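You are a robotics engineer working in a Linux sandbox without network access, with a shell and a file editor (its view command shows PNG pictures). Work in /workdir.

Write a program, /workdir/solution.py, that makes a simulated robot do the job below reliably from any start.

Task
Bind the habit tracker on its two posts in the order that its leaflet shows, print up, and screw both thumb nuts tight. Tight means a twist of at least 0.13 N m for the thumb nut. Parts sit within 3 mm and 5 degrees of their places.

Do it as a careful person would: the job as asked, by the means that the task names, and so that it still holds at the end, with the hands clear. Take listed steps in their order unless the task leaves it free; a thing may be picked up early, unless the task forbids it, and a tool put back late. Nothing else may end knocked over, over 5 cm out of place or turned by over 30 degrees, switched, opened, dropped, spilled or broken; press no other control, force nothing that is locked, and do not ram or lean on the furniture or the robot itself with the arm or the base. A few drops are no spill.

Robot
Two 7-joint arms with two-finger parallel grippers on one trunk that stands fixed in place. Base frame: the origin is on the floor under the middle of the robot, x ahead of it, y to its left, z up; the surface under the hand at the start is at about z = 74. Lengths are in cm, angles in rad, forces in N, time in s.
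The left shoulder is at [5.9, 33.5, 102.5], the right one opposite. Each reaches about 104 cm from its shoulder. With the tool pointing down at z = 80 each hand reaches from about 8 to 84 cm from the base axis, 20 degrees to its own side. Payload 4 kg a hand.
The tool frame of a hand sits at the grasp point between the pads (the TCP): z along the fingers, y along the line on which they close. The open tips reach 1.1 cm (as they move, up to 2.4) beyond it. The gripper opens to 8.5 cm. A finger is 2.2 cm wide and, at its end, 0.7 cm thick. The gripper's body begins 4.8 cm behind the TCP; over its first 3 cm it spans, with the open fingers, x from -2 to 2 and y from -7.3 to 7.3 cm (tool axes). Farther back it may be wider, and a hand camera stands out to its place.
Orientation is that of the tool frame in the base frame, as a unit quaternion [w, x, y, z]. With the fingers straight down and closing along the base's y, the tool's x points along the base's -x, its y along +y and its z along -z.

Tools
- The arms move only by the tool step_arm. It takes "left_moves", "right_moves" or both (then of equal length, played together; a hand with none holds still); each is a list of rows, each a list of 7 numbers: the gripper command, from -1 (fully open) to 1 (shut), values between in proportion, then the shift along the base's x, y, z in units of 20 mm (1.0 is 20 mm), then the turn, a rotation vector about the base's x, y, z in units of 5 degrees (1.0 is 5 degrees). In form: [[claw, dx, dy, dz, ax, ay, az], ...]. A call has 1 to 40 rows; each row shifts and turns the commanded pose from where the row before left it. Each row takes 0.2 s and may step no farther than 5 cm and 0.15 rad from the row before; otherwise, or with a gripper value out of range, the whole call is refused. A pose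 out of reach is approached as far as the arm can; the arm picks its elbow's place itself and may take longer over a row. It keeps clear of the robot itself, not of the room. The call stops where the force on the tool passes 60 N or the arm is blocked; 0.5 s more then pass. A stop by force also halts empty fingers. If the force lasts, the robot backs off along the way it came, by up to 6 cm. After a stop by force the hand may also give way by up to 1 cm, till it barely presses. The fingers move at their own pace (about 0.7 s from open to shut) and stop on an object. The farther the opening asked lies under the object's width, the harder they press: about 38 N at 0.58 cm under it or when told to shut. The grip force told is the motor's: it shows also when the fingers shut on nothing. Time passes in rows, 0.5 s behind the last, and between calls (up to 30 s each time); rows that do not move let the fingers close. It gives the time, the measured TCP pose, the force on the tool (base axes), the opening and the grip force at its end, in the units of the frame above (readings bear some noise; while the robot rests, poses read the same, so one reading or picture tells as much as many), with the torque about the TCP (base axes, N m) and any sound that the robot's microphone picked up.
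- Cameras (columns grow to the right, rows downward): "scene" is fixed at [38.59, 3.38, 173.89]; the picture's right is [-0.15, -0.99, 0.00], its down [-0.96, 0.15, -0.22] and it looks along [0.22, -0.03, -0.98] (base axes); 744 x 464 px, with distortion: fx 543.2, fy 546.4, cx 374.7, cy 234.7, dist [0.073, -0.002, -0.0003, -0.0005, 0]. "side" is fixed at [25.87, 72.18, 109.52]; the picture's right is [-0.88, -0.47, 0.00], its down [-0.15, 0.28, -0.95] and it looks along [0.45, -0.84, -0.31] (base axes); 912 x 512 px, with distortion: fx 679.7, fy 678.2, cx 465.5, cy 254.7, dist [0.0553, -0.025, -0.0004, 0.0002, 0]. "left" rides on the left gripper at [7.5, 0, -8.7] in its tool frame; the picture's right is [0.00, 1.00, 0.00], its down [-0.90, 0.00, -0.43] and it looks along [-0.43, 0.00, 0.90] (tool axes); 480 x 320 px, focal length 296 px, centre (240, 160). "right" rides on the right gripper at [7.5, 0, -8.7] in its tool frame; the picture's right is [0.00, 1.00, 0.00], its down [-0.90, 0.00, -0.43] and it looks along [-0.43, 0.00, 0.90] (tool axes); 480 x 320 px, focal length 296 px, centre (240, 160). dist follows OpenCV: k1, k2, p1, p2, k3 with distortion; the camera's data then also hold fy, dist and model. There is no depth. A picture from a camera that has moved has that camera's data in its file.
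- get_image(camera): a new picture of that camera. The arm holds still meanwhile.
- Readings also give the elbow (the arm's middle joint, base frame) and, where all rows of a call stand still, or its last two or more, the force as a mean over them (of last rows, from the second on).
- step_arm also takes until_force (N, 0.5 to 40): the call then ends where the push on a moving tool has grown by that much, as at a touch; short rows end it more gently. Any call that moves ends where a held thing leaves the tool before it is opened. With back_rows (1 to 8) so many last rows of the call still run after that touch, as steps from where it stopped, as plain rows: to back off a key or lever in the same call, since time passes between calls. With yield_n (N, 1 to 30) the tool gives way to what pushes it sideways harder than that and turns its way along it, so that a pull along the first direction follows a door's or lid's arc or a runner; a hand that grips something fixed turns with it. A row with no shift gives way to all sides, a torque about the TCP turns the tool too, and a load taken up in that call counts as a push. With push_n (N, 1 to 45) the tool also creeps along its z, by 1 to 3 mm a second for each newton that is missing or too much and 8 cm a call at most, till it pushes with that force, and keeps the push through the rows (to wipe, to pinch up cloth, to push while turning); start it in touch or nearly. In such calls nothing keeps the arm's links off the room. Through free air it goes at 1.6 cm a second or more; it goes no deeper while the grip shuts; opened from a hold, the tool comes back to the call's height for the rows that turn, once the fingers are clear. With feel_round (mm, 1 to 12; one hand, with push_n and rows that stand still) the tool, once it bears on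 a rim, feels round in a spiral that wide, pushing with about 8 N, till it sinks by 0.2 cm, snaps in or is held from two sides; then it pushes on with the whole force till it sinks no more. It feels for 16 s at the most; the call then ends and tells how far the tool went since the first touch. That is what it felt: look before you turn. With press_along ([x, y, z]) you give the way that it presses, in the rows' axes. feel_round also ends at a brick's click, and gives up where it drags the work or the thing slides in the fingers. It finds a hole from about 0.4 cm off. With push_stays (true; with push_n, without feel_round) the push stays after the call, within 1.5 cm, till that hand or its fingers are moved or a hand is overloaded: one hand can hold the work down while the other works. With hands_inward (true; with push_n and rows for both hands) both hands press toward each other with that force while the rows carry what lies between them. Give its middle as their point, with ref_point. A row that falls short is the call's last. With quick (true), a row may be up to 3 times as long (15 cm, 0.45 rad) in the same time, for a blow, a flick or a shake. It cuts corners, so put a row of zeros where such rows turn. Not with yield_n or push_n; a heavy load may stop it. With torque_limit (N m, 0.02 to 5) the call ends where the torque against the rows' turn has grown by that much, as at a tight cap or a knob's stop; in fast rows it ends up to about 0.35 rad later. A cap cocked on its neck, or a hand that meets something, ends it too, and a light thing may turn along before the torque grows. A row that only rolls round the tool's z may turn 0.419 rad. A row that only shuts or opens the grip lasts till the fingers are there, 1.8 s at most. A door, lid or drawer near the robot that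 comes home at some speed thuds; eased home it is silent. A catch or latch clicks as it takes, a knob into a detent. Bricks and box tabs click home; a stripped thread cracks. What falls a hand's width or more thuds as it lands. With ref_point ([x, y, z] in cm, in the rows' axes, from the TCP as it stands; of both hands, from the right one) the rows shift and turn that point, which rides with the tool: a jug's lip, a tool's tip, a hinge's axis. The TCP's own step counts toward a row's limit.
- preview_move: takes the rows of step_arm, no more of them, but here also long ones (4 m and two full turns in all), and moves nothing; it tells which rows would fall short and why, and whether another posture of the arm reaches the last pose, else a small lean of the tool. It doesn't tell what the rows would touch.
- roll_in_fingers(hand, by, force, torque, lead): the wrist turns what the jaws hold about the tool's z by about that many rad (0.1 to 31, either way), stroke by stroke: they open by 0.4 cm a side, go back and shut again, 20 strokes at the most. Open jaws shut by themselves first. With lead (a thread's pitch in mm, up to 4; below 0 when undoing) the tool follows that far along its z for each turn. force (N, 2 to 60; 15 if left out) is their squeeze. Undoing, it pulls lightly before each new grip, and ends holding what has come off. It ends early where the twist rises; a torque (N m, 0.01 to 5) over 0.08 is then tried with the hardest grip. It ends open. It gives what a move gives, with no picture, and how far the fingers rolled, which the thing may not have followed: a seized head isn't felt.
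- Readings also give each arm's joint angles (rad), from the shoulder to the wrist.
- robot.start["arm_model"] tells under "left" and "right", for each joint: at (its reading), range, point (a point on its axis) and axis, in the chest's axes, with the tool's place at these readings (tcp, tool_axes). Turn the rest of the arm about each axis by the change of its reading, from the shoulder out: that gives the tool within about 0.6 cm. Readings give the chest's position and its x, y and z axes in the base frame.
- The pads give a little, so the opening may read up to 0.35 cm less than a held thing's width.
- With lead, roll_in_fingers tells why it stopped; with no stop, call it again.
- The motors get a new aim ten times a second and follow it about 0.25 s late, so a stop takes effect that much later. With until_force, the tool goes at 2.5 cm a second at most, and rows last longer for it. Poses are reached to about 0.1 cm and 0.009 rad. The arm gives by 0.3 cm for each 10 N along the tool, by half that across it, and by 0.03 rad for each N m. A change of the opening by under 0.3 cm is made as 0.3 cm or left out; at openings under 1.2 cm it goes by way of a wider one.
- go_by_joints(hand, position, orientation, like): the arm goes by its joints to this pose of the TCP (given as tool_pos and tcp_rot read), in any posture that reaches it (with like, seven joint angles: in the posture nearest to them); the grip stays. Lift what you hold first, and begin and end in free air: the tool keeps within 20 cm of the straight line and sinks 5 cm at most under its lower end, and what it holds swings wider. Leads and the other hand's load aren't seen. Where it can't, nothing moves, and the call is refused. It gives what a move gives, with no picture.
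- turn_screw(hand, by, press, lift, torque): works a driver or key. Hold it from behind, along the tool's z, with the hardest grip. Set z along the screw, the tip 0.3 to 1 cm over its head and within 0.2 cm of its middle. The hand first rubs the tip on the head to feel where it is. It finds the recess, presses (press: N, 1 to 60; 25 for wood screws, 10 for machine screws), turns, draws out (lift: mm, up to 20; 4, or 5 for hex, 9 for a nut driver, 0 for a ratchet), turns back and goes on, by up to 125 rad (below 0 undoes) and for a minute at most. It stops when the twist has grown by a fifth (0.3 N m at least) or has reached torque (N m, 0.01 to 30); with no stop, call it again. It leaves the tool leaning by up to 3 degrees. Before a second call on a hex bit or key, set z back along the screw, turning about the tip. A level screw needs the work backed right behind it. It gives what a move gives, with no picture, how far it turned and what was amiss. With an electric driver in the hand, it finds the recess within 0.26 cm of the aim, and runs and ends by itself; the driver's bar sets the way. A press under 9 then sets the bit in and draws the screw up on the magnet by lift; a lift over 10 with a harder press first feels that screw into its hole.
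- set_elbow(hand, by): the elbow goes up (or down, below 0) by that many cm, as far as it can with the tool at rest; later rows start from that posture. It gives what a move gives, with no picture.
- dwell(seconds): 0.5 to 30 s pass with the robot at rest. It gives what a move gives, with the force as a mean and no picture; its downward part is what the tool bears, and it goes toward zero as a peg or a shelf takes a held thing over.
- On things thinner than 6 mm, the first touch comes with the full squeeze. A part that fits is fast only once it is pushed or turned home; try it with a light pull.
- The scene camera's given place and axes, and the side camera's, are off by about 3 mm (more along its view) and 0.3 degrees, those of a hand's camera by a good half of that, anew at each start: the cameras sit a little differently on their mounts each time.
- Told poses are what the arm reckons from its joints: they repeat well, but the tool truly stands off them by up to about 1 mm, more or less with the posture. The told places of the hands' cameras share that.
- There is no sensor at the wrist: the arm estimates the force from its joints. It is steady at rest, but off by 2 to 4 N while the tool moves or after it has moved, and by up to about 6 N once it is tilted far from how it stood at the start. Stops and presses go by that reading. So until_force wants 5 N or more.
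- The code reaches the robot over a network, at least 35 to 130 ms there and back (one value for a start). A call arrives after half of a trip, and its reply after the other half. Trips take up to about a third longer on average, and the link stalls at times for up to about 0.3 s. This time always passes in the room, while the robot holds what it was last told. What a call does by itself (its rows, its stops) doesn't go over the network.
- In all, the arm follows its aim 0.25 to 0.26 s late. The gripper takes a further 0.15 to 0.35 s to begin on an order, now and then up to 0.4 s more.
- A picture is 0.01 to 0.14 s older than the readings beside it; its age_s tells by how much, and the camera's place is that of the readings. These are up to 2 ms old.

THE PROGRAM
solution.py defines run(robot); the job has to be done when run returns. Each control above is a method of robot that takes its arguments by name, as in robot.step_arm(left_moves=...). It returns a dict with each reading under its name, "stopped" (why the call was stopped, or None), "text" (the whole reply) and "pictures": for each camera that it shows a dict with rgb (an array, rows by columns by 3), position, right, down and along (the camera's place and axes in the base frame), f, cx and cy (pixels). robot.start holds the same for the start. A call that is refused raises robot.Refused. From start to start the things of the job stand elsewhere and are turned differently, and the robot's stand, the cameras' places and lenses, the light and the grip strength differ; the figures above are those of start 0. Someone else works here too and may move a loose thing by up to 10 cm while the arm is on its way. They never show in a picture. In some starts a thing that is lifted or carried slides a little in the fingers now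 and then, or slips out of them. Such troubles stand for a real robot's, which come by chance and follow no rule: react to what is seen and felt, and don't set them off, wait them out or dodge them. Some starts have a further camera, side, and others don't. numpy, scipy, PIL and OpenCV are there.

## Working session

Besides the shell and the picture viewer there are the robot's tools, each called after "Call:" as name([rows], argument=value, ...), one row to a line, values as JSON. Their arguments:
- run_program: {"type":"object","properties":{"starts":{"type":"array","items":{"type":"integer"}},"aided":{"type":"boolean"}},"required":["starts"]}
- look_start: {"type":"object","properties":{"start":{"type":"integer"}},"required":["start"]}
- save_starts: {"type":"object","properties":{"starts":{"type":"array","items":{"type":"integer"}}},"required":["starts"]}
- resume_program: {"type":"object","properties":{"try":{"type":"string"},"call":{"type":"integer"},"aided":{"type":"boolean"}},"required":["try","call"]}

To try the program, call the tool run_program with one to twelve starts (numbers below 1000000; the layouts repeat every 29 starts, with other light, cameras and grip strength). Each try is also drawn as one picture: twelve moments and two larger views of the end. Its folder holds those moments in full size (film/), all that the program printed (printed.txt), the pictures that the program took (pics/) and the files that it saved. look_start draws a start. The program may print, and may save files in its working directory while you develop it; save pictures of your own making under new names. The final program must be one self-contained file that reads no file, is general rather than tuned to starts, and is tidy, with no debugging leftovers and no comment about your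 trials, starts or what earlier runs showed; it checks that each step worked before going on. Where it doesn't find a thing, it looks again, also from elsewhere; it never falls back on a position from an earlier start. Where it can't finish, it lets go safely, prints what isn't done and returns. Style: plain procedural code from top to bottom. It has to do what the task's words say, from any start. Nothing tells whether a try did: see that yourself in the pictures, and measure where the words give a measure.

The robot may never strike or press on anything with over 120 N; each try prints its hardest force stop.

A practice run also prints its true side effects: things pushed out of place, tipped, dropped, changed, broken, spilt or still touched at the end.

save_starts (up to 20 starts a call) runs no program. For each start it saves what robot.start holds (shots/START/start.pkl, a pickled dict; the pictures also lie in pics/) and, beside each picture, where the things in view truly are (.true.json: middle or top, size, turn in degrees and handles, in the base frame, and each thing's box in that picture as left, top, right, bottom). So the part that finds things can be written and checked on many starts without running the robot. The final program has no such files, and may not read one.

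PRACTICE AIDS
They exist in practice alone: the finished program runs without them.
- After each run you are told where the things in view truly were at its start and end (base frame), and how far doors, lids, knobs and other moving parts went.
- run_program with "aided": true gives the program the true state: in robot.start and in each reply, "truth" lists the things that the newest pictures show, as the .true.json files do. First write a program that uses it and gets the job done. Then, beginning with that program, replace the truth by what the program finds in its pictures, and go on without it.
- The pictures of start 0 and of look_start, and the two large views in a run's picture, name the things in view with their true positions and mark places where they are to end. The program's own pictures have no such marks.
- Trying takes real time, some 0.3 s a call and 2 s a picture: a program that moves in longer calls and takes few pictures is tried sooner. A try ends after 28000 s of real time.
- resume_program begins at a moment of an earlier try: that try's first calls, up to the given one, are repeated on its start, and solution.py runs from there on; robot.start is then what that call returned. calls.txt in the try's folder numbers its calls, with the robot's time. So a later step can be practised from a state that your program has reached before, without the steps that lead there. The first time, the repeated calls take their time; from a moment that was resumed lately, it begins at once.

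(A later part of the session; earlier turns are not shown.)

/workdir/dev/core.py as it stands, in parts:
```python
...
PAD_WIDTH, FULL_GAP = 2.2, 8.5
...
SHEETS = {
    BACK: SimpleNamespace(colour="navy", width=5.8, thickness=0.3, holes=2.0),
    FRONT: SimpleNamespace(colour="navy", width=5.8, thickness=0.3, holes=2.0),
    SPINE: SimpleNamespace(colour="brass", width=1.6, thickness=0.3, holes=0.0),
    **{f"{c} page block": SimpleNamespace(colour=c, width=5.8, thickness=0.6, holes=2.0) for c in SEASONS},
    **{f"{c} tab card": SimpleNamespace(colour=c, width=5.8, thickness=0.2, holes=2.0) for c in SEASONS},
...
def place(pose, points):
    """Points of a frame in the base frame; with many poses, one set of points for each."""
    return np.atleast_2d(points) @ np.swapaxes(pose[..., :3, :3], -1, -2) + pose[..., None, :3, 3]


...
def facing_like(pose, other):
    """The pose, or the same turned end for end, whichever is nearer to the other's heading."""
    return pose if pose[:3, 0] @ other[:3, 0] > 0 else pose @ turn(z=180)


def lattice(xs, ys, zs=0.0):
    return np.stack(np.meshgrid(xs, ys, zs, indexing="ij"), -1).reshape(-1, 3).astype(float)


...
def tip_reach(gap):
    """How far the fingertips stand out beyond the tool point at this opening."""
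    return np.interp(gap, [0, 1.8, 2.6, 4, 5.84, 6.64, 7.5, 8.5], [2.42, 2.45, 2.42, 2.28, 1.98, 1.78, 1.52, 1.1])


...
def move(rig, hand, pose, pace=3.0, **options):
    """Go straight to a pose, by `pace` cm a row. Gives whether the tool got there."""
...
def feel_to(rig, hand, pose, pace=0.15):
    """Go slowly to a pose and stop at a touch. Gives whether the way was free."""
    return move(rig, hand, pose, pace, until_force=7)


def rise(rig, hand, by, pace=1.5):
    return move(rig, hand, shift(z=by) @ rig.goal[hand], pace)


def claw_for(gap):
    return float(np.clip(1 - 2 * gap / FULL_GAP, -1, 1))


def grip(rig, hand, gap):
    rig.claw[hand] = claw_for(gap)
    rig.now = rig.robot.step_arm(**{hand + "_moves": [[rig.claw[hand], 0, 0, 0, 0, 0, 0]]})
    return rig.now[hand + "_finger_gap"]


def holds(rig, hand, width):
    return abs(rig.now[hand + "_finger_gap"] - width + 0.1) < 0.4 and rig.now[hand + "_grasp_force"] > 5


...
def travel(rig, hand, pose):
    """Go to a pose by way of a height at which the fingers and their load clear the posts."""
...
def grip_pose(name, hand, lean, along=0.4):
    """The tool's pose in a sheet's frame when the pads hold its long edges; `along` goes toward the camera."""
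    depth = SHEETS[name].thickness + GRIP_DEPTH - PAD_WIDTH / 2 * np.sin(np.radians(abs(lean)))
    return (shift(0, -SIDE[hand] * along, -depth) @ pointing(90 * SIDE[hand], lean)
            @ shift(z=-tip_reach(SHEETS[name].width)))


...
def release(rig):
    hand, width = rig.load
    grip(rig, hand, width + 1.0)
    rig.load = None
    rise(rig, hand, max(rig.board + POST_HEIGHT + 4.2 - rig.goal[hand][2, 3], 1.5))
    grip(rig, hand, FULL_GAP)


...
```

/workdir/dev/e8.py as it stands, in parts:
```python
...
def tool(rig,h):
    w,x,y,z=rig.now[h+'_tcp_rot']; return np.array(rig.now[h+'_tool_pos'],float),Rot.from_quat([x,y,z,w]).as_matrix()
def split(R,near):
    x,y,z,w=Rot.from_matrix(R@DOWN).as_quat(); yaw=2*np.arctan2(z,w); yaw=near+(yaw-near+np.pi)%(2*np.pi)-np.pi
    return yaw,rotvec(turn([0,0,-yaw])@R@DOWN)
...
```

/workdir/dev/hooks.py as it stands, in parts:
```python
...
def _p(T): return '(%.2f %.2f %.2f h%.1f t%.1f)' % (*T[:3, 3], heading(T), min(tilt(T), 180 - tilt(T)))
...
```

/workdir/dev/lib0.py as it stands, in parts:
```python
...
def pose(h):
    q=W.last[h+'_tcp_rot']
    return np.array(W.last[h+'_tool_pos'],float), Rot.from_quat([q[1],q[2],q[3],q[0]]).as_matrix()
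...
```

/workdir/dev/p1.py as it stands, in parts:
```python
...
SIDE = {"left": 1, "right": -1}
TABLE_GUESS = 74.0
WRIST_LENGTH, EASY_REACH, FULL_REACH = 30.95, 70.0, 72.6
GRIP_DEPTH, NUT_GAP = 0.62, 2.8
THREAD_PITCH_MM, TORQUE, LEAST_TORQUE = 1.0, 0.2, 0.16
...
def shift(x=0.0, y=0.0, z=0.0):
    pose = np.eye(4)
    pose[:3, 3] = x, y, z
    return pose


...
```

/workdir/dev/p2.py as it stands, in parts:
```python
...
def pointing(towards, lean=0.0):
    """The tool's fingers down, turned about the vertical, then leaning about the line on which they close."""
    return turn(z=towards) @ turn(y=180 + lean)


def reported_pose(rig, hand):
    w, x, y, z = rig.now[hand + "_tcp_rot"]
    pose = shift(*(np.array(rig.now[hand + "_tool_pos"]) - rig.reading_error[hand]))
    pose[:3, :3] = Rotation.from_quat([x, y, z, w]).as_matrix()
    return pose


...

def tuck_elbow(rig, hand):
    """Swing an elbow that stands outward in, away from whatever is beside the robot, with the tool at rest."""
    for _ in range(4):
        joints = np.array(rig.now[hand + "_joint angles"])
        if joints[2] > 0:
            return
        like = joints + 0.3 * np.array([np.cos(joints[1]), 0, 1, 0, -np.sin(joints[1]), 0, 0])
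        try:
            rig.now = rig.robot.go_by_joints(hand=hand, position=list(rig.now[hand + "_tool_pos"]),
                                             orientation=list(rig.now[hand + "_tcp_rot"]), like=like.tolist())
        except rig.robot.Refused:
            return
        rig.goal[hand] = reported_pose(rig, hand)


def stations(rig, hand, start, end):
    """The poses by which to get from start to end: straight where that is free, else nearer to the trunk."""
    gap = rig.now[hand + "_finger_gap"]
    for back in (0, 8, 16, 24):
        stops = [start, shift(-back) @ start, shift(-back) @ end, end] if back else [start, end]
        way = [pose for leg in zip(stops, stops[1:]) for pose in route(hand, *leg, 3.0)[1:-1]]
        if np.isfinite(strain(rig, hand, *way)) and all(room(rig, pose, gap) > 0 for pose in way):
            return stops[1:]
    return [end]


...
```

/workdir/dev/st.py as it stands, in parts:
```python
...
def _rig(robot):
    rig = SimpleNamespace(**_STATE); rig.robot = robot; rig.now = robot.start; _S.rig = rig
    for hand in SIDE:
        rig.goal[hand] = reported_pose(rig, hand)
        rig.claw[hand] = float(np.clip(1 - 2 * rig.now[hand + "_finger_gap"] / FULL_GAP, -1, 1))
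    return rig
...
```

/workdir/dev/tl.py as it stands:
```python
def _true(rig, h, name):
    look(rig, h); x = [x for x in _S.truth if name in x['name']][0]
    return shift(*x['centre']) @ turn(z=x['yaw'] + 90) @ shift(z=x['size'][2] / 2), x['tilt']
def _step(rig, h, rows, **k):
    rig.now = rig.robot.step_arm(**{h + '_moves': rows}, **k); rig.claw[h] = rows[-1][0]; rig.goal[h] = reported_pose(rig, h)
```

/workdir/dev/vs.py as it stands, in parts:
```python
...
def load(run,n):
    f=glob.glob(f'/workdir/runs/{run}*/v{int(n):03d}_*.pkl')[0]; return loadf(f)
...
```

```bash
cd /workdir/dev; cat build.sh hooks.py inj.py tl.py mkstate.py dr.py; cut -c1-200 x7.py | grep -v base64 | head -80; cat vs.py
```

```text
#!/bin/sh
cd /workdir/dev; cat p1.py p2.py p3.py $( [ -f p3b.py ] && echo p3b.py ) p4.py > core.py
if [ "$1" = final ]; then cp core.py ../solution.py; else cat core.py hooks.py $1 > ../solution.py; fi
python -c "import ast;ast.parse(open('/workdir/solution.py').read())" && wc -l core.py


# ======== practice-only logging
import sys as _sys, pickle as _pickle, traceback as _tb
_S = SimpleNamespace(n=0, rig=None, truth=None, calls=0)
def _p(T): return '(%.2f %.2f %.2f h%.1f t%.1f)' % (*T[:3, 3], heading(T), min(tilt(T), 180 - tilt(T)))
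def _f(x):
    if isinstance(x, np.ndarray) and x.shape == (4, 4): return _p(x)
    if isinstance(x, np.ndarray): return str(np.round(x, 2).tolist())[:90]
    if isinstance(x, (float, np.floating)): return '%.2f' % x
    if isinstance(x, (tuple, list)): return '[' + ' '.join(_f(y) for y in x[:10]) + ']'
    if isinstance(x, SimpleNamespace): return '_'
    return str(x)
def _log(*a): print('%6.1f c%d' % (_S.rig.now['time_s'] if _S.rig else 0, _S.calls), *a, file=_S.file)
def _wrap(name, before=False):
    if name not in globals(): return
    fn = globals()[name]
    def g(*a, **k):
        if a and isinstance(a[0], SimpleNamespace) and hasattr(a[0], 'robot'): _S.rig = a[0]
        if before: _log('>>', name, *[_f(x) for x in a[1:]])
        r = fn(*a, **k)
        if name == 'move':
            h = a[1]; now = a[0].now
            if not r: _log('!! move', h, 'to', _p(a[2]), 'at', _p(a[0].goal[h]), (now['stopped'] or '').replace('stopped in ', '').replace('the force on the tool changed by as much as was asked','TOUCH').split('; the commanded')[0], now[h + '_force'], 'gap', now[h + '_finger_gap'], 'elbow', now[h + '_elbow'])
            if now['right_elbow'][1] < -30.5 and h == 'right': _log('elbow', now['right_elbow'])
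            return r
        if name == 'stations' and len(r) == 1: return r
        _log('  ', name, *([] if before else [_f(x) for x in a[1:3]]), '->', _f(r))
        return r
    globals()[name] = g
for _n in ('stack_sheet', 'fasten_nut', 'pick_sheet', 'thread_sheet', 'inspect_sheet', 'inspect_back', 'learn_order', 'inspect_nut', 'pick_nut', 'seat_nut', 'tighten', 'tip_nut', 'shove_sheet'): _wrap(_n, True)
for _n in ("move", 'measure_sheet', 'camera_error', 'spot_leaflet', 'spot_sheet', 'plan_sheet', 'is_stacked', 'measure_post', 'plan_nut', 'nut_on_post', 'measure_nut_hold', 'grip', 'stations', 'free_spot', 'meeting_point', 'lower_nut', 'measure_upright_nut', 'measure_lying_nut'): _wrap(_n)
_look = look
def look(rig, camera):
    v = _look(rig, camera); _S.n += 1
    _pickle.dump(dict(rgb=v.rgb.astype(np.uint8), truth=_S.truth, view={k: x for k, x in vars(v).items() if k not in ('rgb', 'maps', 'hidden')}, hidden=np.packbits(v.hidden), cam=camera,
                      now={k: x for k, x in rig.now.items() if k not in ('pictures', 'truth')}, state={k: x for k, x in vars(rig).items() if k not in ('robot', 'now')}), open('v%03d_%s.pkl' % (_S.n, camera), 'wb'))
    _log('   look', _S.n, camera, _p(v.tool) if camera in SIDE else '', [(x['centre'], x['tilt']) for x in _S.truth or [] if 'nut' in x['name']] if rig.stacked > 3.7 else '')
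    return v
class _R:
    def __init__(s, r): s._r = r
    def __getattr__(s, n):
        x = getattr(s._r, n)
        if n in ('start', 'Refused') or not callable(x): return x
        def g(*a, **k):
            _S.calls += 1
            r = x(*a, **k)
            if n == 'go_by_joints': _log('   tuck', k['hand'], r[k['hand'] + '_joint angles'], r[k['hand'] + '_elbow'], r['stopped'])
            if n == 'get_image': _S.truth = r.get('truth')
            if n == 'roll_in_fingers' or 'feel_round' in k or 'torque_limit' in k: _log('  ', n, {a: b for a, b in k.items() if 'moves' not in a}, r['stopped'], r.get('fingers rolled'), r.get('strokes'), r[k.get('hand', 'right') + '_tool_pos'], r[k.get('hand', 'right') + '_force'])
            elif any(w in r.get('text', '') for w in ('thud', 'crack', 'click')): _log('!! sound', [l for l in r['text'].split('\n') if any(w in l for w in ('thud', 'crack', 'click'))])
            return r
        return g
_run = run
def run(robot):
    _S.file = open('log.txt', 'w', buffering=1)
    try: globals().get('_test', _run)(_R(robot))
    except Exception: _tb.print_exc(file=_S.file); print('EXCEPTION', _tb.format_exc()[-600:])
    _log('end')
# practice: drops by opening the fingers in mid-carry
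_I = SimpleNamespace(arm=False, rng=None, p=0.75, name=None, done=set(), nuts=False)
def _tr(name):
    key = {'front cover': 'front'}.get(name, name)
    return [(x['centre'], x['yaw'], x['tilt']) for x in _S.truth or [] if key in x['name']]
_thread = thread_sheet
def thread_sheet(rig, hand, name, hold):
    _I.arm = name not in _I.done and _I.rng.random() < _I.p; _I.done.add(name); _I.name = name
    try: return _thread(rig, hand, name, hold)
    finally: _I.arm = False
_look2 = look
def look(rig, camera):
    v = _look2(rig, camera)
    if _I.name and rig.load is None: _log('      truth', _I.name, _tr(_I.name), 'back', _tr('back'))
    return v
class _RI:
    def __init__(s, r): s._r = r
    def __getattr__(s, n):
        x = getattr(s._r, n)
        if n != 'step_arm': return x
        def g(**k):
            key = [a for a in k if a.endswith('_moves')][0]; rows = k[key]
            if _I.arm and len(k) == 1 and np.linalg.norm(np.sum(rows, 0)[1:3]) > 1.5:
                _I.arm = False
                i = int(_I.rng.uniform(0.15, 1.1) * len(rows)); c = claw_for(_S.rig.load[1] + 1.6)
                rows = rows + [[rows[0][0], 0, 0, 0, 0, 0, 0]] * 4
                r = dict(x(**{key: rows[:i] + [[c] + list(w[1:]) for w in rows[i:i + 3]]}))
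                r['stopped'] = 'DROP the held thing left the tool'; _log('   DROP', _I.name, i, len(rows) - 4)
                return r
            return x(**k)
        return g
def _test(robot):
    _I.rng = np.random.default_rng(int(abs(robot.start['left_tool_pos'][0]) * 1000) + int(robot.start['pictures']['scene']['f'] * 100))
    if not _I.nuts: globals()['fasten_nut'] = lambda rig, post: None
    _run(_RI(robot))
def _true(rig, h, name):
    look(rig, h); x = [x for x in _S.truth if name in x['name']][0]
    return shift(*x['centre']) @ turn(z=x['yaw'] + 90) @ shift(z=x['size'][2] / 2), x['tilt']
def _step(rig, h, rows, **k):
    rig.now = rig.robot.step_arm(**{h + '_moves': rows}, **k); rig.claw[h] = rows[-1][0]; rig.goal[h] = reported_pose(rig, h)
# usage: mkstate.py RUN [N]  -> prints python source that rebuilds the rig from a saved look
import sys,glob,pickle,base64
fs=sorted(glob.glob(f'/workdir/runs/{sys.argv[1]}/v*.pkl'))
f=fs[-1] if len(sys.argv)<3 else [x for x in fs if f'v{int(sys.argv[2]):03d}' in x][0]
st=pickle.load(open(f,'rb'))['state']
print('import base64\n_STATE=_pickle.loads(base64.b64decode(%r))'%base64.b64encode(pickle.dumps(st)))
print('''
def _rig(robot):
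    rig = SimpleNamespace(**_STATE); rig.robot = robot; rig.now = robot.start; _S.rig = rig
    for hand in SIDE:
        rig.goal[hand] = reported_pose(rig, hand)
        rig.claw[hand] = float(np.clip(1 - 2 * rig.now[hand + "_finger_gap"] / FULL_GAP, -1, 1))
    return rig
def _nuts():
    t = _S.truth['things'] if isinstance(_S.truth, dict) else _S.truth
    return [(x['centre'], x['yaw'], x['tilt']) for x in t if 'nut' in x['name']]
''')
# drop summary: dr.py RUN
import sys,glob,re
for d in sorted(sum([glob.glob(f'/workdir/runs/{p}*/log.txt') for p in sys.argv[1:]],[])):
    t=open(d).read(); print(d.split('/')[-2], open(d.replace('log.txt','printed.txt')).read().strip()[:70])
    for part in re.split(r'(?=>> stack_sheet|>> fasten_nut)',t)[1:]:
        if 'left the tool' not in part: continue
        a=part[part.index('left the tool'):]
        tr=re.search(r'look (\d+).*\n.* c(\d+) +truth (.*?) \[(.*?)\] back \[\(\[(.*?)\]',a)
        ev=''.join({'pick_sheet -> True':'P','pick_sheet -> False':'p','thread_sheet -> True':'T','thread_sheet -> False':'t','inspect_sheet -> [None':'?','>> shove':'S','pick_nut -> True':'P','pick_nut -> False':'p','>> tip_nut':'F','tighten -> True':'T','tighten -> False':'t','inspect_nut -> [None':'?'}[m] for m in re.findall(r'pick_sheet -> \w+|thread_sheet -> \w+|inspect_sheet -> \[None|>> shove|pick_nut -> \w+|>> tip_nut|tighten -> \w+|inspect_nut -> \[None',a))
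        if tr: print('   v%s c%s %s %s back %s'%tr.groups(), ev)
        else: print('   ',part[:30],ev)

def _rig(robot):
    rig = SimpleNamespace(**_STATE); rig.robot = robot; rig.now = robot.start; _S.rig = rig
    for hand in SIDE:
        rig.goal[hand] = reported_pose(rig, hand)
        rig.claw[hand] = float(np.clip(1 - 2 * rig.now[hand + "_finger_gap"] / FULL_GAP, -1, 1))
    return rig
def _nuts():
    t = _S.truth['things'] if isinstance(_S.truth, dict) else _S.truth
    return [(x['centre'], x['yaw'], x['tilt']) for x in t if 'nut' in x['name']]

def _true(rig, h, name):
    look(rig, h); x = [x for x in _S.truth if name in x['name']][0]
    return shift(*x['centre']) @ turn(z=x['yaw'] + 90) @ shift(z=x['size'][2] / 2), x['tilt']
def _step(rig, h, rows, **k):
    rig.now = rig.robot.step_arm(**{h + '_moves': rows}, **k); rig.claw[h] = rows[-1][0]; rig.goal[h] = reported_pose(rig, h)
def _test(robot):
    rig=_rig(robot); h='right'; rig.claw={'left':-1.0,'right':-1.0}; rig.load=None; name='blue tab card'
    home=shift(66.4,-5.0,75.9)
    V=[(lean,back,mode) for lean in (0,15,30) for back,mode in ((0.25,'plain'),(0.12,'plain'),(0.0,'plain'),(0.12,'light'),(0.12,'push'))]*2
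    for lean,back,mode in V:
        travel(rig,h,shift(z=9)@home@grip_pose(name,h,0)); grip(rig,h,FULL_GAP)
        pose,t=_true(rig,h,name)
        if t>3 or abs(pose[2,3]-75.9)>0.15: print('moved',_p(pose),t); break
        hold=grip_pose(name,h,lean,0.0); tool=pose@hold
        travel(rig,h,shift(z=4)@tool); grip(rig,h,6.4); feel_to(rig,h,tool@shift(z=-1.5),0.5)
        free=feel_to(rig,h,tool@shift(z=0.8),0.1); z0=rig.goal[h][2,3]; f=rig.now[h+'_force']
        low=place(rig.goal[h],lattice([-1.1,1.1],0,tip_reach(6.4)))[:,2].min()-75.7
        move(rig,h,rig.goal[h]@shift(z=-back))
        if mode=='push': _step(rig,h,[[claw_for(5.0),0,0,0,0,0,0]]*3,push_n=4)
        else: grip(rig,h,5.0 if mode=='plain' else 5.6)
        g1=rig.now[h+'_finger_gap']; f1=rig.now[h+'_force'][2]
        rise(rig,h,1.5); move(rig,h,shift(z=1.5)@home@hold); ok=holds(rig,h,5.8)
        print(lean,back,mode,'free',free,'low %.2f'%low,'gap',g1,rig.now[h+'_finger_gap'],'fz',f1,'OK' if ok else 'MISS')
        if ok: move(rig,h,shift(z=0.9)@home@hold,0.3)
        grip(rig,h,7.0); rise(rig,h,5)
# usage: vs.py RUN COLS SCALE N[:x,y,z,halfpx] ...
import sys,pickle,glob,cv2,numpy as np
from types import SimpleNamespace
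import core
def load(run,n):
    f=glob.glob(f'/workdir/runs/{run}*/v{int(n):03d}_*.pkl')[0]; return loadf(f)
def loadf(f):
    r=pickle.load(open(f,'rb'))
    v=SimpleNamespace(**r['view']); v.rgb=r['rgb'].astype(np.float32); v.maps=core.colour_maps(v.rgb,v.gain)
    v.hidden=np.unpackbits(r['hidden'])[:v.rgb.shape[0]*v.rgb.shape[1]].reshape(v.rgb.shape[:2]).copy(); r['v']=v; r['f']=f
    return r
def mont(ims,cols):
    while len(ims)%cols: ims.append(ims[0]*0)
    cv2.imwrite('/workdir/dev/m.png',np.vstack([np.hstack(ims[i:i+cols]) for i in range(0,len(ims),cols)]))
def crop(v,p,half,size,im=None):
    u=core.project(v,np.array(p,float)); k=size/(2*half)
    M=np.array([[k,0,size/2-k*u[0]],[0,k,size/2-k*u[1]]])
    return cv2.warpAffine((v.rgb if im is None else im).astype(np.uint8)[...,::-1],M,(size,size),flags=cv2.INTER_CUBIC),M
if __name__=='__main__':
    run=sys.argv[1]; cols=int(sys.argv[2]); sc=float(sys.argv[3]); ims=[]
    for a in sys.argv[4:]:
        n,*c=a.split(':'); rr=run
        if '/' in n: rr,n=n.split('/')
        r=load(rr,n)
        if c:
            c=list(map(float,c[0].split(','))); im=np.zeros((int(320*sc),int(480*sc),3),np.uint8); im[:,:int(320*sc)]=crop(r['v'],c[:3],c[3],int(320*sc))[0]
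            if all(':' in x for x in sys.argv[4:]): im=im[:,:int(320*sc)].copy()
        else: im=cv2.resize(r['rgb'][...,::-1],(int(480*sc),int(320*sc)),interpolation=cv2.INTER_AREA if sc<1 else cv2.INTER_CUBIC)
        cv2.putText(im,n,(5,18),0,0.55,(0,0,255),2); ims.append(im)
    mont(ims,cols)
```

```bash
cd /workdir; python - <<'E'
import pickle,glob,numpy as np
np.set_printoptions(precision=2,suppress=True,linewidth=200)
for f in sorted(glob.glob('shots/*/start.pkl'),key=lambda s:int(s.split('/')[1])):
    s=pickle.load(open(f,'rb'))
    print(f.split('/')[1],np.array(s['left_joint angles']),np.array(s['left_tool_pos']).round(0),np.array(s['right_joint angles']),np.array(s['right_tool_pos']).round(0))
print(s['arm_model']['left']['range'])
E
head -12 runs/023_start2004/log.txt
```

```text
0 [-0.27  0.45 -0.7   1.59  0.31  1.2   2.65] [49. 24. 98.] [-0.09  0.44 -0.56  1.4   0.23  1.38  2.66] [ 50. -20. 104.]
1 [-0.09  0.2  -0.55  1.55  0.1   1.42  2.68] [ 41.  20. 108.] [-0.09  0.19 -0.53  1.56  0.09  1.42  2.7 ] [ 41. -20. 108.]
2 [-0.41  0.38 -0.82  1.51  0.28  1.36  2.71] [ 47.  26. 105.] [-0.09  0.36 -0.46  1.4   0.16  1.42  2.77] [ 49. -23. 106.]
3 [-0.2   0.43 -0.61  1.55  0.25  1.25  2.69] [ 49.  23. 100.] [-0.13  0.34 -0.46  1.48  0.15  1.35  2.8 ] [ 48. -24. 105.]
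4 [-0.2   0.57 -0.86  1.44  0.44  1.33  2.46] [ 51.  18. 100.] [-0.08  0.41 -0.55  1.36  0.21  1.42  2.69] [ 50. -21. 106.]
5 [-0.14  0.56 -0.76  1.45  0.38  1.29  2.5 ] [51. 18. 99.] [ 0.06  0.33 -0.59  1.39  0.18  1.48  2.5 ] [ 44. -14. 109.]
6 [-0.2   0.55 -0.82  1.46  0.41  1.31  2.49] [ 51.  19. 100.] [ 0.02  0.45 -0.46  1.4   0.2   1.34  2.66] [ 51. -19. 102.]
7 [-0.42  0.4  -0.88  1.44  0.31  1.45  2.68] [ 48.  26. 107.] [-0.04  0.34 -0.7   1.46  0.22  1.42  2.48] [ 44. -15. 107.]
8 [-0.39  0.56 -1.09  1.4   0.5   1.47  2.45] [ 50.  22. 104.] [-0.4   0.47 -0.94  1.47  0.38  1.4   2.59] [ 49. -24. 104.]
9 [-0.31  0.41 -0.71  1.56  0.27  1.28  2.7 ] [ 48.  25. 101.] [-0.05  0.36 -0.73  1.49  0.24  1.38  2.45] [ 44. -14. 105.]
10 [-0.16  0.51 -0.78  1.36  0.36  1.41  2.53] [ 51.  19. 104.] [-0.21  0.26 -0.75  1.56  0.18  1.39  2.58] [ 42. -19. 107.]
11 [-0.2   0.43 -0.63  1.55  0.26  1.25  2.67] [ 49.  23. 100.] [-0.12  0.35 -0.47  1.44  0.16  1.39  2.79] [ 49. -24. 106.]
12 [-0.18  0.45 -0.63  1.53  0.27  1.25  2.65] [ 50.  22. 100.] [-0.38  0.43 -0.88  1.43  0.33  1.44  2.64] [ 49. -24. 106.]
13 [-0.21  0.43 -0.63  1.55  0.26  1.24  2.67] [ 49.  23. 100.] [-0.06  0.39 -0.46  1.45  0.17  1.34  2.74] [ 50. -22. 103.]
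14 [-0.06  0.37 -0.43  1.43  0.15  1.37  2.77] [ 49.  23. 105.] [-0.08  0.43 -0.47  1.54  0.2   1.23  2.71] [ 50. -22. 100.]
15 [-0.02  0.32 -0.64  1.49  0.19  1.4   2.51] [ 43.  15. 106.] [ 0.01  0.45 -0.45  1.41  0.19  1.34  2.68] [ 51. -19. 102.]
16 [-0.06  0.3  -0.68  1.43  0.19  1.48  2.52] [ 43.  16. 109.] [-0.4   0.41 -0.85  1.51  0.31  1.36  2.67] [ 48. -25. 104.]
17 [-0.14  0.5  -0.7   1.41  0.32  1.35  2.57] [ 51.  19. 102.] [ 0.01  0.36 -0.66  1.5   0.22  1.35  2.46] [ 44. -14. 104.]
18 [-0.13  0.36 -0.48  1.48  0.17  1.34  2.78] [ 49.  24. 104.] [-0.09  0.36 -0.41  1.53  0.15  1.28  2.8 ] [ 49. -24. 102.]
19 [ 0.07  0.26 -0.47  1.45  0.12  1.46  2.6 ] [ 43.  16. 109.] [-0.13  0.31 -0.78  1.44  0.22  1.47  2.5 ] [ 43. -16. 109.]
20 [-0.17  0.52 -0.74  1.48  0.36  1.28  2.54] [ 51.  20. 100.] [-0.33  0.44 -0.83  1.48  0.33  1.37  2.63] [ 49. -24. 104.]
21 [-0.14  0.56 -0.76  1.43  0.39  1.31  2.49] [ 51.  18. 100.] [-0.33  0.48 -0.92  1.39  0.38  1.45  2.57] [ 50. -22. 106.]
22 [-0.14  0.53 -0.7   1.49  0.35  1.25  2.54] [51. 19. 98.] [-0.03  0.25 -0.56  1.53  0.14  1.4   2.61] [ 43. -18. 107.]
23 [-0.05  0.4  -0.48  1.37  0.18  1.41  2.72] [ 50.  21. 106.] [-0.14  0.32 -0.77  1.5   0.22  1.41  2.5 ] [ 43. -16. 107.]
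24 [-0.13  0.48 -0.69  1.39  0.3   1.38  2.58] [ 51.  19. 103.] [-0.07  0.5  -0.61  1.44  0.29  1.3   2.58] [ 51. -18. 100.]
25 [-0.15  0.53 -0.75  1.43  0.37  1.32  2.52] [ 51.  18. 101.] [-0.06  0.56 -0.71  1.34  0.36  1.37  2.49] [ 52. -16. 101.]
26 [-0.05  0.56 -0.7   1.36  0.35  1.35  2.5 ] [ 52.  16. 101.] [-0.15  0.31 -0.77  1.54  0.22  1.38  2.5 ] [ 43. -17. 106.]
27 [-0.14  0.4  -0.54  1.49  0.21  1.31  2.72] [ 49.  23. 103.] [ 0.09  0.33 -0.56  1.38  0.18  1.48  2.5 ] [ 44. -13. 109.]
28 [-0.16  0.53 -0.76  1.43  0.36  1.33  2.52] [ 51.  19. 101.] [ 0.1   0.34 -0.57  1.36  0.18  1.49  2.48] [ 44. -12. 109.]
2004 [ 2.41 -0.81  1.44  1.57  0.81  1.66  2.21] [ 47.  27. 104.] [ 0.07  0.32 -0.56  1.4   0.17  1.47  2.51] [ 44. -14. 108.]
3001 [-0.13  0.39 -0.57  1.38  0.21  1.43  2.71] [ 50.  22. 106.] [-0.05  0.34 -0.7   1.51  0.22  1.37  2.48] [ 44. -15. 105.]
3002 [-0.23  0.54 -0.9   1.36  0.42  1.44  2.49] [ 51.  19. 104.] [-0.09  0.33 -0.74  1.45  0.22  1.45  2.49] [ 43. -15. 108.]
3003 [-0.04  0.34 -0.37  1.4   0.12  1.42  2.81] [ 49.  23. 107.] [-0.21  0.3  -0.83  1.51  0.23  1.43  2.51] [ 43. -17. 107.]
3004 [-0.2   0.43 -0.59  1.61  0.25  1.19  2.7 ] [49. 24. 98.] [-0.    0.53 -0.63  1.29  0.3   1.41  2.54] [ 52. -15. 103.]
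3005 [-0.23  0.52 -0.86  1.4   0.39  1.4   2.52] [ 51.  20. 103.] [-0.02  0.56 -0.7   1.29  0.35  1.41  2.49] [ 52. -15. 103.]
3006 [-0.3   0.49 -0.87  1.45  0.38  1.37  2.56] [ 50.  22. 103.] [-0.43  0.43 -0.96  1.41  0.35  1.48  2.63] [ 48. -25. 107.]
3007 [ 0.09  0.55 -0.52  1.29  0.27  1.37  2.54] [ 53.  14. 101.] [-0.22  0.53 -0.89  1.35  0.41  1.45  2.5 ] [ 51. -19. 104.]
3008 [-0.09  0.47 -0.64  1.34  0.28  1.42  2.6 ] [ 51.  19. 105.] [-0.33  0.27 -0.88  1.57  0.21  1.41  2.57] [ 42. -20. 107.]
3009 [-0.51  0.33 -1.17  1.52  0.3   1.49  2.48] [ 41.  20. 109.] [-0.04  0.54 -0.67  1.34  0.33  1.37  2.52] [ 52. -16. 102.]
3010 [-0.11  0.48 -0.66  1.4   0.29  1.36  2.59] [ 51.  19. 102.] [-0.13  0.34 -0.45  1.49  0.15  1.34  2.81] [ 48. -25. 104.]
3011 [-0.22  0.54 -0.87  1.38  0.41  1.41  2.5 ] [ 51.  19. 103.] [-0.1   0.36 -0.42  1.52  0.15  1.3   2.8 ] [ 49. -24. 103.]
3012 [ 0.01  0.5  -0.49  1.47  0.24  1.23  2.61] [51. 18. 98.] [-0.15  0.31 -0.78  1.47  0.22  1.45  2.51] [ 43. -16. 108.]
3013 [-0.18  0.49 -0.71  1.49  0.33  1.28  2.58] [ 50.  21. 100.] [-0.23  0.53 -0.88  1.38  0.4   1.42  2.5 ] [ 51. -20. 104.]
3014 [ 0.07  0.29 -0.53  1.41  0.15  1.47  2.55] [ 44.  15. 109.] [-0.06  0.57 -0.72  1.37  0.37  1.33  2.48] [ 52. -15. 100.]
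3015 [-0.14  0.53 -0.78  1.37  0.37  1.39  2.51] [ 51.  18. 103.] [-0.08  0.49 -0.65  1.36  0.29  1.39  2.58] [ 51. -18. 103.]
3016 [-0.17  0.44 -0.58  1.57  0.25  1.21  2.68] [49. 23. 99.] [ 0.04  0.37 -0.65  1.47  0.23  1.37  2.44] [ 44. -13. 105.]
3017 [-0.2   0.48 -0.73  1.48  0.33  1.3   2.58] [ 50.  21. 101.] [-0.06  0.39 -0.4   1.56  0.15  1.23  2.78] [ 49. -23. 100.]
3018 [-0.52  0.45 -1.03  1.51  0.39  1.4   2.61] [ 48.  26. 104.] [-0.12  0.33 -0.76  1.5   0.23  1.4   2.48] [ 43. -16. 106.]
3019 [-0.42  0.58 -0.78  1.41  0.41  1.32  2.76] [54. 31. 99.] [-0.04  0.41 -0.41  1.53  0.17  1.24  2.75] [ 50. -22. 100.]
3020 [-0.48  0.74 -1.25  1.4   0.7   1.49  2.4 ] [ 53.  25. 101.] [ 0.01  0.36 -0.67  1.45  0.22  1.41  2.45] [ 44. -13. 106.]
[[-3.05433, 3.05433], [-2.19911, 2.19911], [-3.05433, 3.05433], [0.03491, 2.53073], [-3.05433, 3.05433], [-2.04204, 2.04204], [-3.05433, 3.05433]]
   0.0 c1    tuck right [0.265, 0.288, -0.283, 1.407, 0.08, 1.457, 2.597] [17.52, -30.41, 142.91] None
   0.0 c2    tuck right [0.463, 0.271, -0.007, 1.415, 0.002, 1.454, 2.674] [16.3, -28.5, 143.0] None
   0.0 c3    tuck right [0.679, 0.271, 0.288, 1.424, -0.077, 1.457, 2.751] [15.31, -26.31, 142.98] None
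  10.6 c6    look 1 scene  
  10.6 c6    spot_sheet front cover [65.0, 0.0, 75.6] -> [(51.01 -2.63 75.60 h0.1 t0.0) 0.94]
  10.6 c6    spot_sheet blue page block [65.0, 0.0, 75.6] -> [(68.10 18.72 75.60 h0.6 t0.0) 0.96]
  10.6 c6    spot_sheet green page block [65.0, 0.0, 75.6] -> [(59.22 18.59 75.60 h0.5 t0.0) 0.96]
  10.6 c6    spot_sheet yellow page block [65.0, 0.0, 75.6] -> [(77.05 18.69 75.60 h0.4 t0.0) 0.92]
  10.6 c6    spot_sheet orange page block [65.0, 0.0, 75.6] -> [(50.26 18.60 75.60 h0.2 t0.0) 0.99]
  10.6 c6    spot_sheet blue tab card [65.0, 0.0, 75.6] -> [(59.15 -23.54 75.60 h-179.5 t0.0) 0.90]
  10.6 c6    spot_sheet green tab card [65.0, 0.0, 75.6] -> [(68.00 -23.57 75.60 h-179.9 t0.0) 0.87]
  10.6 c6    spot_sheet yellow tab card [65.0, 0.0, 75.6] -> [(50.31 -23.28 75.60 h-179.6 t0.0) 0.80]
```

```bash
cd /workdir/dev; cat ed.py; cat > /tmp/e.py <<'E'
from ed import *
import re
s=open('p2.py').read()
a=s.index('def tuck_elbow'); b=s.index('def stations')
s=s[:a]+'''def change_posture(rig, hand, pose, like):
    """Go by the joints to a pose, in the posture nearest to these joint angles. Gives whether the arm went."""
    x, y, z, w = Rotation.from_matrix(pose[:3, :3]).as_quat().tolist()
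    position = (pose[:3, 3] + rig.reading_error[hand]).tolist()
    try:
        rig.now = rig.robot.go_by_joints(hand=hand, position=position, orientation=[w, x, y, z], like=list(like))
    except rig.robot.Refused:
        return False
    rig.goal[hand] = reported_pose(rig, hand)
    return True


def tuck_elbow(rig, hand):
    """Swing an elbow that stands outward in, away from whatever is beside the robot, with the tool at rest."""
    for _ in range(4):
        joints = np.array(rig.now[hand + "_joint angles"])
        like = joints + 0.3 * np.array([np.cos(joints[1]), 0, 1, 0, -np.sin(joints[1]), 0, 0])
        if joints[2] > 0 or not change_posture(rig, hand, reported_pose(rig, hand), like.tolist()):
            return


def unwind_shoulder(rig, hand):
    """Bring an arm whose first joint stands turned to the back, near its limit, into the usual posture."""
    for share in (1.0, 0.5, 1.0, 0.25, 0.5, 1.0):
        joints = np.array(rig.now[hand + "_joint angles"])
        if abs(joints[0]) < 1.2:
            return
        like = joints + share * (np.array(USUAL_POSTURE) - joints)
        change_posture(rig, hand, shift(40, 21 * SIDE[hand], TABLE_GUESS + 34) @ pointing(0), like.tolist())


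'''+s[b:]
open('p2.py','w').write(s)
s=open('p1.py').read()
s=s.replace('GRIP_DEPTH, NUT_GAP =','USUAL_POSTURE = (0.45, 0.15, 0.15, 1.55, 0.0, 1.45, 2.7)\nGRIP_DEPTH, NUT_GAP =')
open('p1.py','w').write(s)
s=open('p4.py').read()
s=s.replace('            tuck_elbow(rig, hand)\n','            unwind_shoulder(rig, hand)\n            tuck_elbow(rig, hand)\n')
open('p4.py','w').write(s)
E
PYTHONPATH=. python /tmp/e.py
cat > y1.py <<'E'
def learn_order(rig): raise RuntimeError('test over')
E
./build.sh y1.py
```

```text
def sub(s,a,b,new):
    i=s.index(a); j=s.index(b,i); return s[:i]+new+s[j:]
def rep(s,a,b):
    assert s.count(a)==1,(a,s.count(a)); return s.replace(a,b)
1506 core.py
```

Call:
run_program(starts=[2004])

```text
start 2004: the program ran to its end; ended at 52 s after 33 calls; force stops 0; side effects: none; picture: runs/027_start2004/film.png
truly, at the start (base frame, cm): blue page block middle [67.8, 18.6, 75.9], turned -90.0 degrees; blue tab card middle [59.0, -23.8, 75.7], turned -90.0 degrees; orange page block middle [50.2, 18.6, 75.9], turned -90.0 degrees; orange tab card middle [76.6, -23.8, 75.7], turned -90.0 degrees; yellow page block middle [76.6, 18.6, 75.9], turned -90.0 degrees; yellow tab card middle [50.2, -23.8, 75.7], turned -90.0 degrees; green page block middle [59.0, 18.6, 75.9], turned -90.0 degrees; green tab card middle [67.8, -23.8, 75.7], turned -90.0 degrees; starry front cover middle [50.9, -2.4, 75.7], turned -90.0 degrees; spine bar middle [58.4, -2.4, 75.7], turned -90.0 degrees; thumb nut middle [73.8, 6.5, 75.4], turned 122.0 degrees; thumb nut middle [77.2, -11.6, 75.4], turned -146.0 degrees; binding project board middle [63.4, -2.4, 74.8], turned -90.0 degrees; tracker back cover middle [67.9, -2.4, 77.3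], turned -90.0 degrees
truly, at the end (base frame, cm): blue page block middle [67.8, 18.6, 75.9], turned -90.0 degrees; blue tab card middle [59.0, -23.8, 75.7], turned -90.0 degrees; orange page block middle [50.2, 18.6, 75.9], turned -90.0 degrees; orange tab card middle [76.6, -23.8, 75.7], turned -90.0 degrees; yellow page block middle [76.6, 18.6, 75.9], turned -90.0 degrees; yellow tab card middle [50.2, -23.8, 75.7], turned -90.0 degrees; green page block middle [59.0, 18.6, 75.9], turned -90.0 degrees; green tab card middle [67.8, -23.8, 75.7], turned -90.0 degrees; starry front cover middle [50.9, -2.4, 75.7], turned -90.0 degrees; spine bar middle [58.4, -2.4, 75.7], turned -90.0 degrees; thumb nut middle [73.8, 6.5, 75.4], turned 122.0 degrees; thumb nut middle [77.2, -11.6, 75.4], turned -146.0 degrees; binding project board middle [63.4, -2.4, 74.8], turned -90.0 degrees; tracker back cover middle [67.9, -2.4, 77.3], turned -90.0 degrees
Stopped: test over. Not done: stack the sheets, tighten the first thumb nut, tighten the second thumb nut.
```

```bash
cd /workdir; grep -v spot_sheet runs/027_start2004/log.txt | cut -c1-170 | head -50; cat runs/027_start2004/calls.txt | head -8 | cut -c1-200
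```

```text
   0.0 c1    tuck left [0.457, 0.119, 0.14, 1.623, -0.016, 1.401, 2.824] [10.8, 31.31, 144.32] None
   0.0 c2    tuck right [0.269, 0.288, -0.279, 1.407, 0.08, 1.457, 2.597] [17.5, -30.39, 142.9] None
   0.0 c3    tuck right [0.454, 0.272, -0.021, 1.414, 0.005, 1.454, 2.667] [16.4, -28.49, 143.0] None
   0.0 c4    tuck right [0.675, 0.272, 0.283, 1.422, -0.075, 1.457, 2.747] [15.28, -26.29, 142.99] None
  16.7 c7    look 1 scene  
  16.7 c7 >> inspect_back (67.75 -2.38 75.60 h179.4 t0.0)
  22.1 c9    look 2 left (67.90 2.23 87.16 h-90.5 t14.9) 
  22.1 c9    camera_error (67.90 2.23 87.16 h-90.5 t14.9) 8.52 -> [[0.02, -0.14, -0.49] 0.96]
  23.4 c11    look 3 left (67.66 -2.32 86.81 h-90.5 t14.9) 
  23.4 c11    measure_sheet back cover (67.75 -2.38 75.60 h-0.6 t0.0) -> [(67.97 -2.54 75.19 h0.0 t0.0) 0.92]
  25.6 c14    look 4 left (67.99 -2.36 83.04 h-90.1 t15.5) 
  25.6 c14    measure_sheet back cover (67.97 -2.54 75.19 h0.0 t0.0) -> [(67.96 -2.51 75.15 h-0.2 t0.0) 0.88]
  29.9 c18    look 5 left (68.03 -2.87 82.00 h-90.4 t0.5) 
  29.9 c18    measure_sheet back cover (67.96 -2.51 75.15 h-0.2 t0.0) -> [(67.98 -2.54 75.14 h0.1 t0.0) 0.83]
  29.9 c18    measure_post [69.99, -7.54, 79.94] -> [[69.93, -7.53, 79.94] 0.95]
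  29.9 c18    measure_post [69.97, 2.46, 79.94] -> [[69.98, 2.4, 79.94] 0.72]
  29.9 c18    measure_post [65.97, 2.46, 79.94] -> [[66.12, 2.48, 79.94] 0.05]
  29.9 c18    measure_post [65.99, -7.54, 79.94] -> [[66.18, -7.36, 79.94] 0.28]
  39.4 c22    look 6 right (67.99 -3.91 87.34 h90.1 t0.6) 
  39.4 c22    camera_error (67.99 -3.91 87.34 h90.1 t0.6) 8.52 -> [[-0.09, 0.05, 0.18] 0.99]
  40.6 c24    look 7 right (67.94 -2.21 86.23 h90.2 t0.4) 
  40.6 c24    measure_sheet back cover (67.98 -2.54 75.14 h0.1 t0.0) -> [(67.94 -2.11 75.15 h-0.2 t0.0) 0.89]
  42.8 c27    look 8 right (67.99 -1.65 82.78 h89.7 t0.0) 
  42.8 c27    measure_sheet back cover (67.94 -2.11 75.15 h-0.2 t0.0) -> [(67.91 -2.09 75.12 h-0.4 t0.0) 0.87]
  46.7 c31    look 9 right (67.87 -1.71 81.97 h89.6 t0.0) 
  46.7 c31    measure_sheet back cover (67.91 -2.09 75.12 h-0.4 t0.0) -> [(67.91 -2.11 75.10 h-0.4 t0.0) 0.85]
  46.7 c31    measure_post [69.87, -7.13, 79.9] -> [[69.87, -7.16, 79.9] 0.47]
  46.7 c31    measure_post [69.94, 2.87, 79.9] -> [[69.89, 2.81, 79.9] 0.97]
  46.7 c31    measure_post [65.94, 2.9, 79.9] -> [[66.08, 2.74, 79.9] 0.32]
  46.7 c31    measure_post [65.87, -7.1, 79.9] -> [[66.11, -6.85, 79.9] 0.06]
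  46.7 c31    inspect_back -> True
  52.3 c33 end
1 5.9 s go_by_joints
2 7.4 s go_by_joints
3 8.9 s go_by_joints
4 10.5 s go_by_joints
5 13.7 s step_arm
6 16.7 s step_arm
7 16.8 s get_image
8 22.1 s step_arm
```

```bash
cd /workdir/dev; cat ../runs/026*/printed.txt | head -40; grep -n "c4[0-9] " ../runs/023_start2001/log.txt | cut -c1-150 | head -30
```

```text
0 0.25 plain free False low -0.21 gap 5.2 5.04 fz -0.2 MISS
0 0.12 plain free False low -0.20 gap 5.16 5.04 fz 0.3 MISS
0 0.0 plain free False low 3.35 gap 5.08 5.04 fz 2.4 MISS
0 0.12 light free False low 3.42 gap 5.64 5.64 fz -2.0 MISS
0 0.12 push free False low 3.42 gap 5.04 5.04 fz -1.2 MISS
15 0.25 plain free False low 3.27 gap 5.04 5.04 fz -0.7 MISS
15 0.12 plain free False low 3.31 gap 5.04 5.04 fz -2.4 MISS
15 0.0 plain free False low 3.30 gap 5.04 5.04 fz -1.2 MISS
15 0.12 light free False low 3.25 gap 5.64 5.64 fz -2.0 MISS
15 0.12 push free False low 3.19 gap 5.08 5.04 fz 3.0 MISS
30 0.25 plain free False low 0.15 gap 5.16 5.12 fz -2.0 MISS
moved (63.40 -5.60 75.60 h1.0 t0.0) 12
49:  56.4 c40    learn_order -> [blue page block blue tab card orange page block orange tab card yellow page block yellow tab card green page block gr
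50:  59.4 c42    look 11 scene  
51:  59.4 c42    spot_sheet front cover [65.0, 0.0, 75.68] -> [(51.32 -2.41 75.68 h-0.5 t0.0) 0.93]
52:  59.4 c42    spot_sheet blue page block [65.0, 0.0, 75.68] -> [(68.33 18.71 75.68 h-0.2 t0.0) 0.91]
53:  59.4 c42    spot_sheet green page block [65.0, 0.0, 75.68] -> [(59.54 18.72 75.68 h-0.3 t0.0) 0.95]
54:  59.4 c42    spot_sheet yellow page block [65.0, 0.0, 75.68] -> [(77.21 18.65 75.68 h-0.3 t0.0) 0.91]
55:  59.4 c42    spot_sheet orange page block [65.0, 0.0, 75.68] -> [(50.65 18.75 75.68 h-0.2 t0.0) 0.93]
56:  59.4 c42    spot_sheet blue tab card [65.0, 0.0, 75.68] -> [(59.33 -23.39 75.68 h-179.9 t0.0) 0.89]
57:  59.4 c42    spot_sheet green tab card [65.0, 0.0, 75.68] -> [(68.14 -23.47 75.68 h179.5 t0.0) 0.94]
58:  59.4 c42    spot_sheet yellow tab card [65.0, 0.0, 75.68] -> [(50.52 -23.38 75.68 h0.0 t0.0) 0.87]
59:  59.4 c42    spot_sheet orange tab card [65.0, 0.0, 75.68] -> [(77.00 -23.40 75.68 h-179.7 t0.0) 0.97]
60:  59.4 c42    spot_sheet back cover [65.0, 0.0, 75.68] -> [(68.32 -2.34 75.68 h-0.2 t0.0) 0.86]
61:  59.4 c42    spot_sheet spine bar [65.0, 0.0, 75.68] -> [(58.78 -2.42 75.68 h-0.3 t0.0) 1.00]
62:  59.4 c42 >> stack_sheet blue page block
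63:  59.4 c42 >> inspect_sheet blue page block (68.33 18.71 75.68 h-0.2 t0.0)
64:  59.4 c42    plan_sheet blue page block (68.33 18.71 75.68 h-0.2 t0.0) -> [left (0.00 0.11 0.98 h-90.0 t15.0)]
65:  63.8 c44    look 12 left (68.29 19.57 91.00 h-89.7 t0.4) 
66:  63.8 c44    spot_sheet blue page block [68.33, 18.71, 75.68] -> [(67.96 18.96 75.68 h-1.1 t0.0) 0.84]
67:  63.8 c44    measure_sheet blue page block (67.96 18.96 75.68 h-1.1 t0.0) -> [(67.94 18.70 76.34 h0.0 t0.8) 1.00]
68:  63.8 c44    inspect_sheet -> [left _ (67.94 18.70 76.34 h0.0 t0.8)]
69:  63.8 c44    is_stacked left blue page block -> False
70:  63.8 c44    plan_sheet blue page block (67.94 18.70 76.34 h0.0 t0.0) -> [left (0.00 0.11 0.98 h-90.0 t15.0)]
71:  63.8 c44 >> pick_sheet blue page block (67.94 18.70 76.34 h0.0 t0.8) left (0.00 0.11 0.98 h-90.0 t15.0)
72:  66.9 c47    look 13 left (67.97 18.83 81.35 h-90.4 t14.9) 
73:  66.9 c47    measure_sheet blue page block (67.94 18.70 76.34 h0.0 t0.8) -> [(67.87 18.72 76.28 h0.0 t0.6) 1.00]
74:  68.5 c48    grip left 6.70 -> 6.72
```

```bash
cd /workdir/dev; python mkstate.py 023_start2001 11 > st.py; cat > y2b.py <<'E'
def _lay(rig,h,name,src,home):
    w=SHEETS[name].width
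    hold=grip_pose(name,h,0,0.0)
    travel(rig,h,shift(z=9)@src@hold); pose,t=_true(rig,h,name); pose=facing_like(pose,np.eye(4))
    travel(rig,h,shift(z=4)@pose@hold); grip(rig,h,w+0.9); feel_to(rig,h,pose@hold,0.4); grip(rig,h,w-0.8)
    rig.load=(h,w); rise(rig,h,7); travel(rig,h,shift(z=7)@home@hold); move(rig,h,shift(z=0.9)@home@hold,0.5); release(rig)
def _test(robot):
    rig=_rig(robot); h='right'; rig.claw={'left':-1.0,'right':-1.0}; rig.load=None; name='blue tab card'
    home=shift(58,-42,74.2)
    _lay(rig,h,name,shift(59.3,-23.4,75.8),home)
    V=[(lean,back,mode) for lean in (0,15) for back,mode in ((0.25,'plain'),(0.12,'plain'),(0.0,'plain'),(0.12,'light'),(0.1,'push'))]*2
    for lean,back,mode in V:
        travel(rig,h,shift(z=9)@home@grip_pose(name,h,0)); grip(rig,h,FULL_GAP)
        pose,t=_true(rig,h,name); pose=facing_like(pose,np.eye(4))
        if t>3 or abs(pose[2,3]-74.2)>0.15: print('moved',_p(pose),t); break
        hold=grip_pose(name,h,lean,0.0); tool=pose@hold
        travel(rig,h,shift(z=4)@tool); grip(rig,h,6.7); feel_to(rig,h,tool@shift(z=-1.5),0.5)
        low=lambda: place(reported_pose(rig,h),lattice([-1.1,1.1],0,tip_reach(rig.now[h+'_finger_gap'])))[:,2].min()-74.0
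        free=feel_to(rig,h,tool@shift(z=0.8),0.1); l0=low(); f=rig.now[h+'_force'][2]
        if back: move(rig,h,rig.goal[h]@shift(z=-back))
        l1=low(); f0=rig.now[h+'_force'][2]
        if mode=='push': _step(rig,h,[[claw_for(5.0),0,0,0,0,0,0]]*4,push_n=4)
        else: grip(rig,h,5.0 if mode=='plain' else 5.55)
        g1=rig.now[h+'_finger_gap']; f1=rig.now[h+'_force'][2]; l2=low(); gf=rig.now[h+'_grasp_force']
        rise(rig,h,1.5); move(rig,h,shift(z=3)@home@hold); ok=holds(rig,h,5.8)
        print(lean,back,mode,'free',free,'low %.2f %.2f %.2f'%(l0,l1,l2),'fz',f,f0,f1,'gap',g1,gf,rig.now[h+'_finger_gap'],'OK' if ok else 'MISS', _p(pose))
        if ok: move(rig,h,shift(z=0.9)@home@hold,0.5)
        grip(rig,h,7.0); rise(rig,h,5)
E
cat st.py tl.py y2b.py > y2.py; ./build.sh y2.py
```

```text
1506 core.py
```

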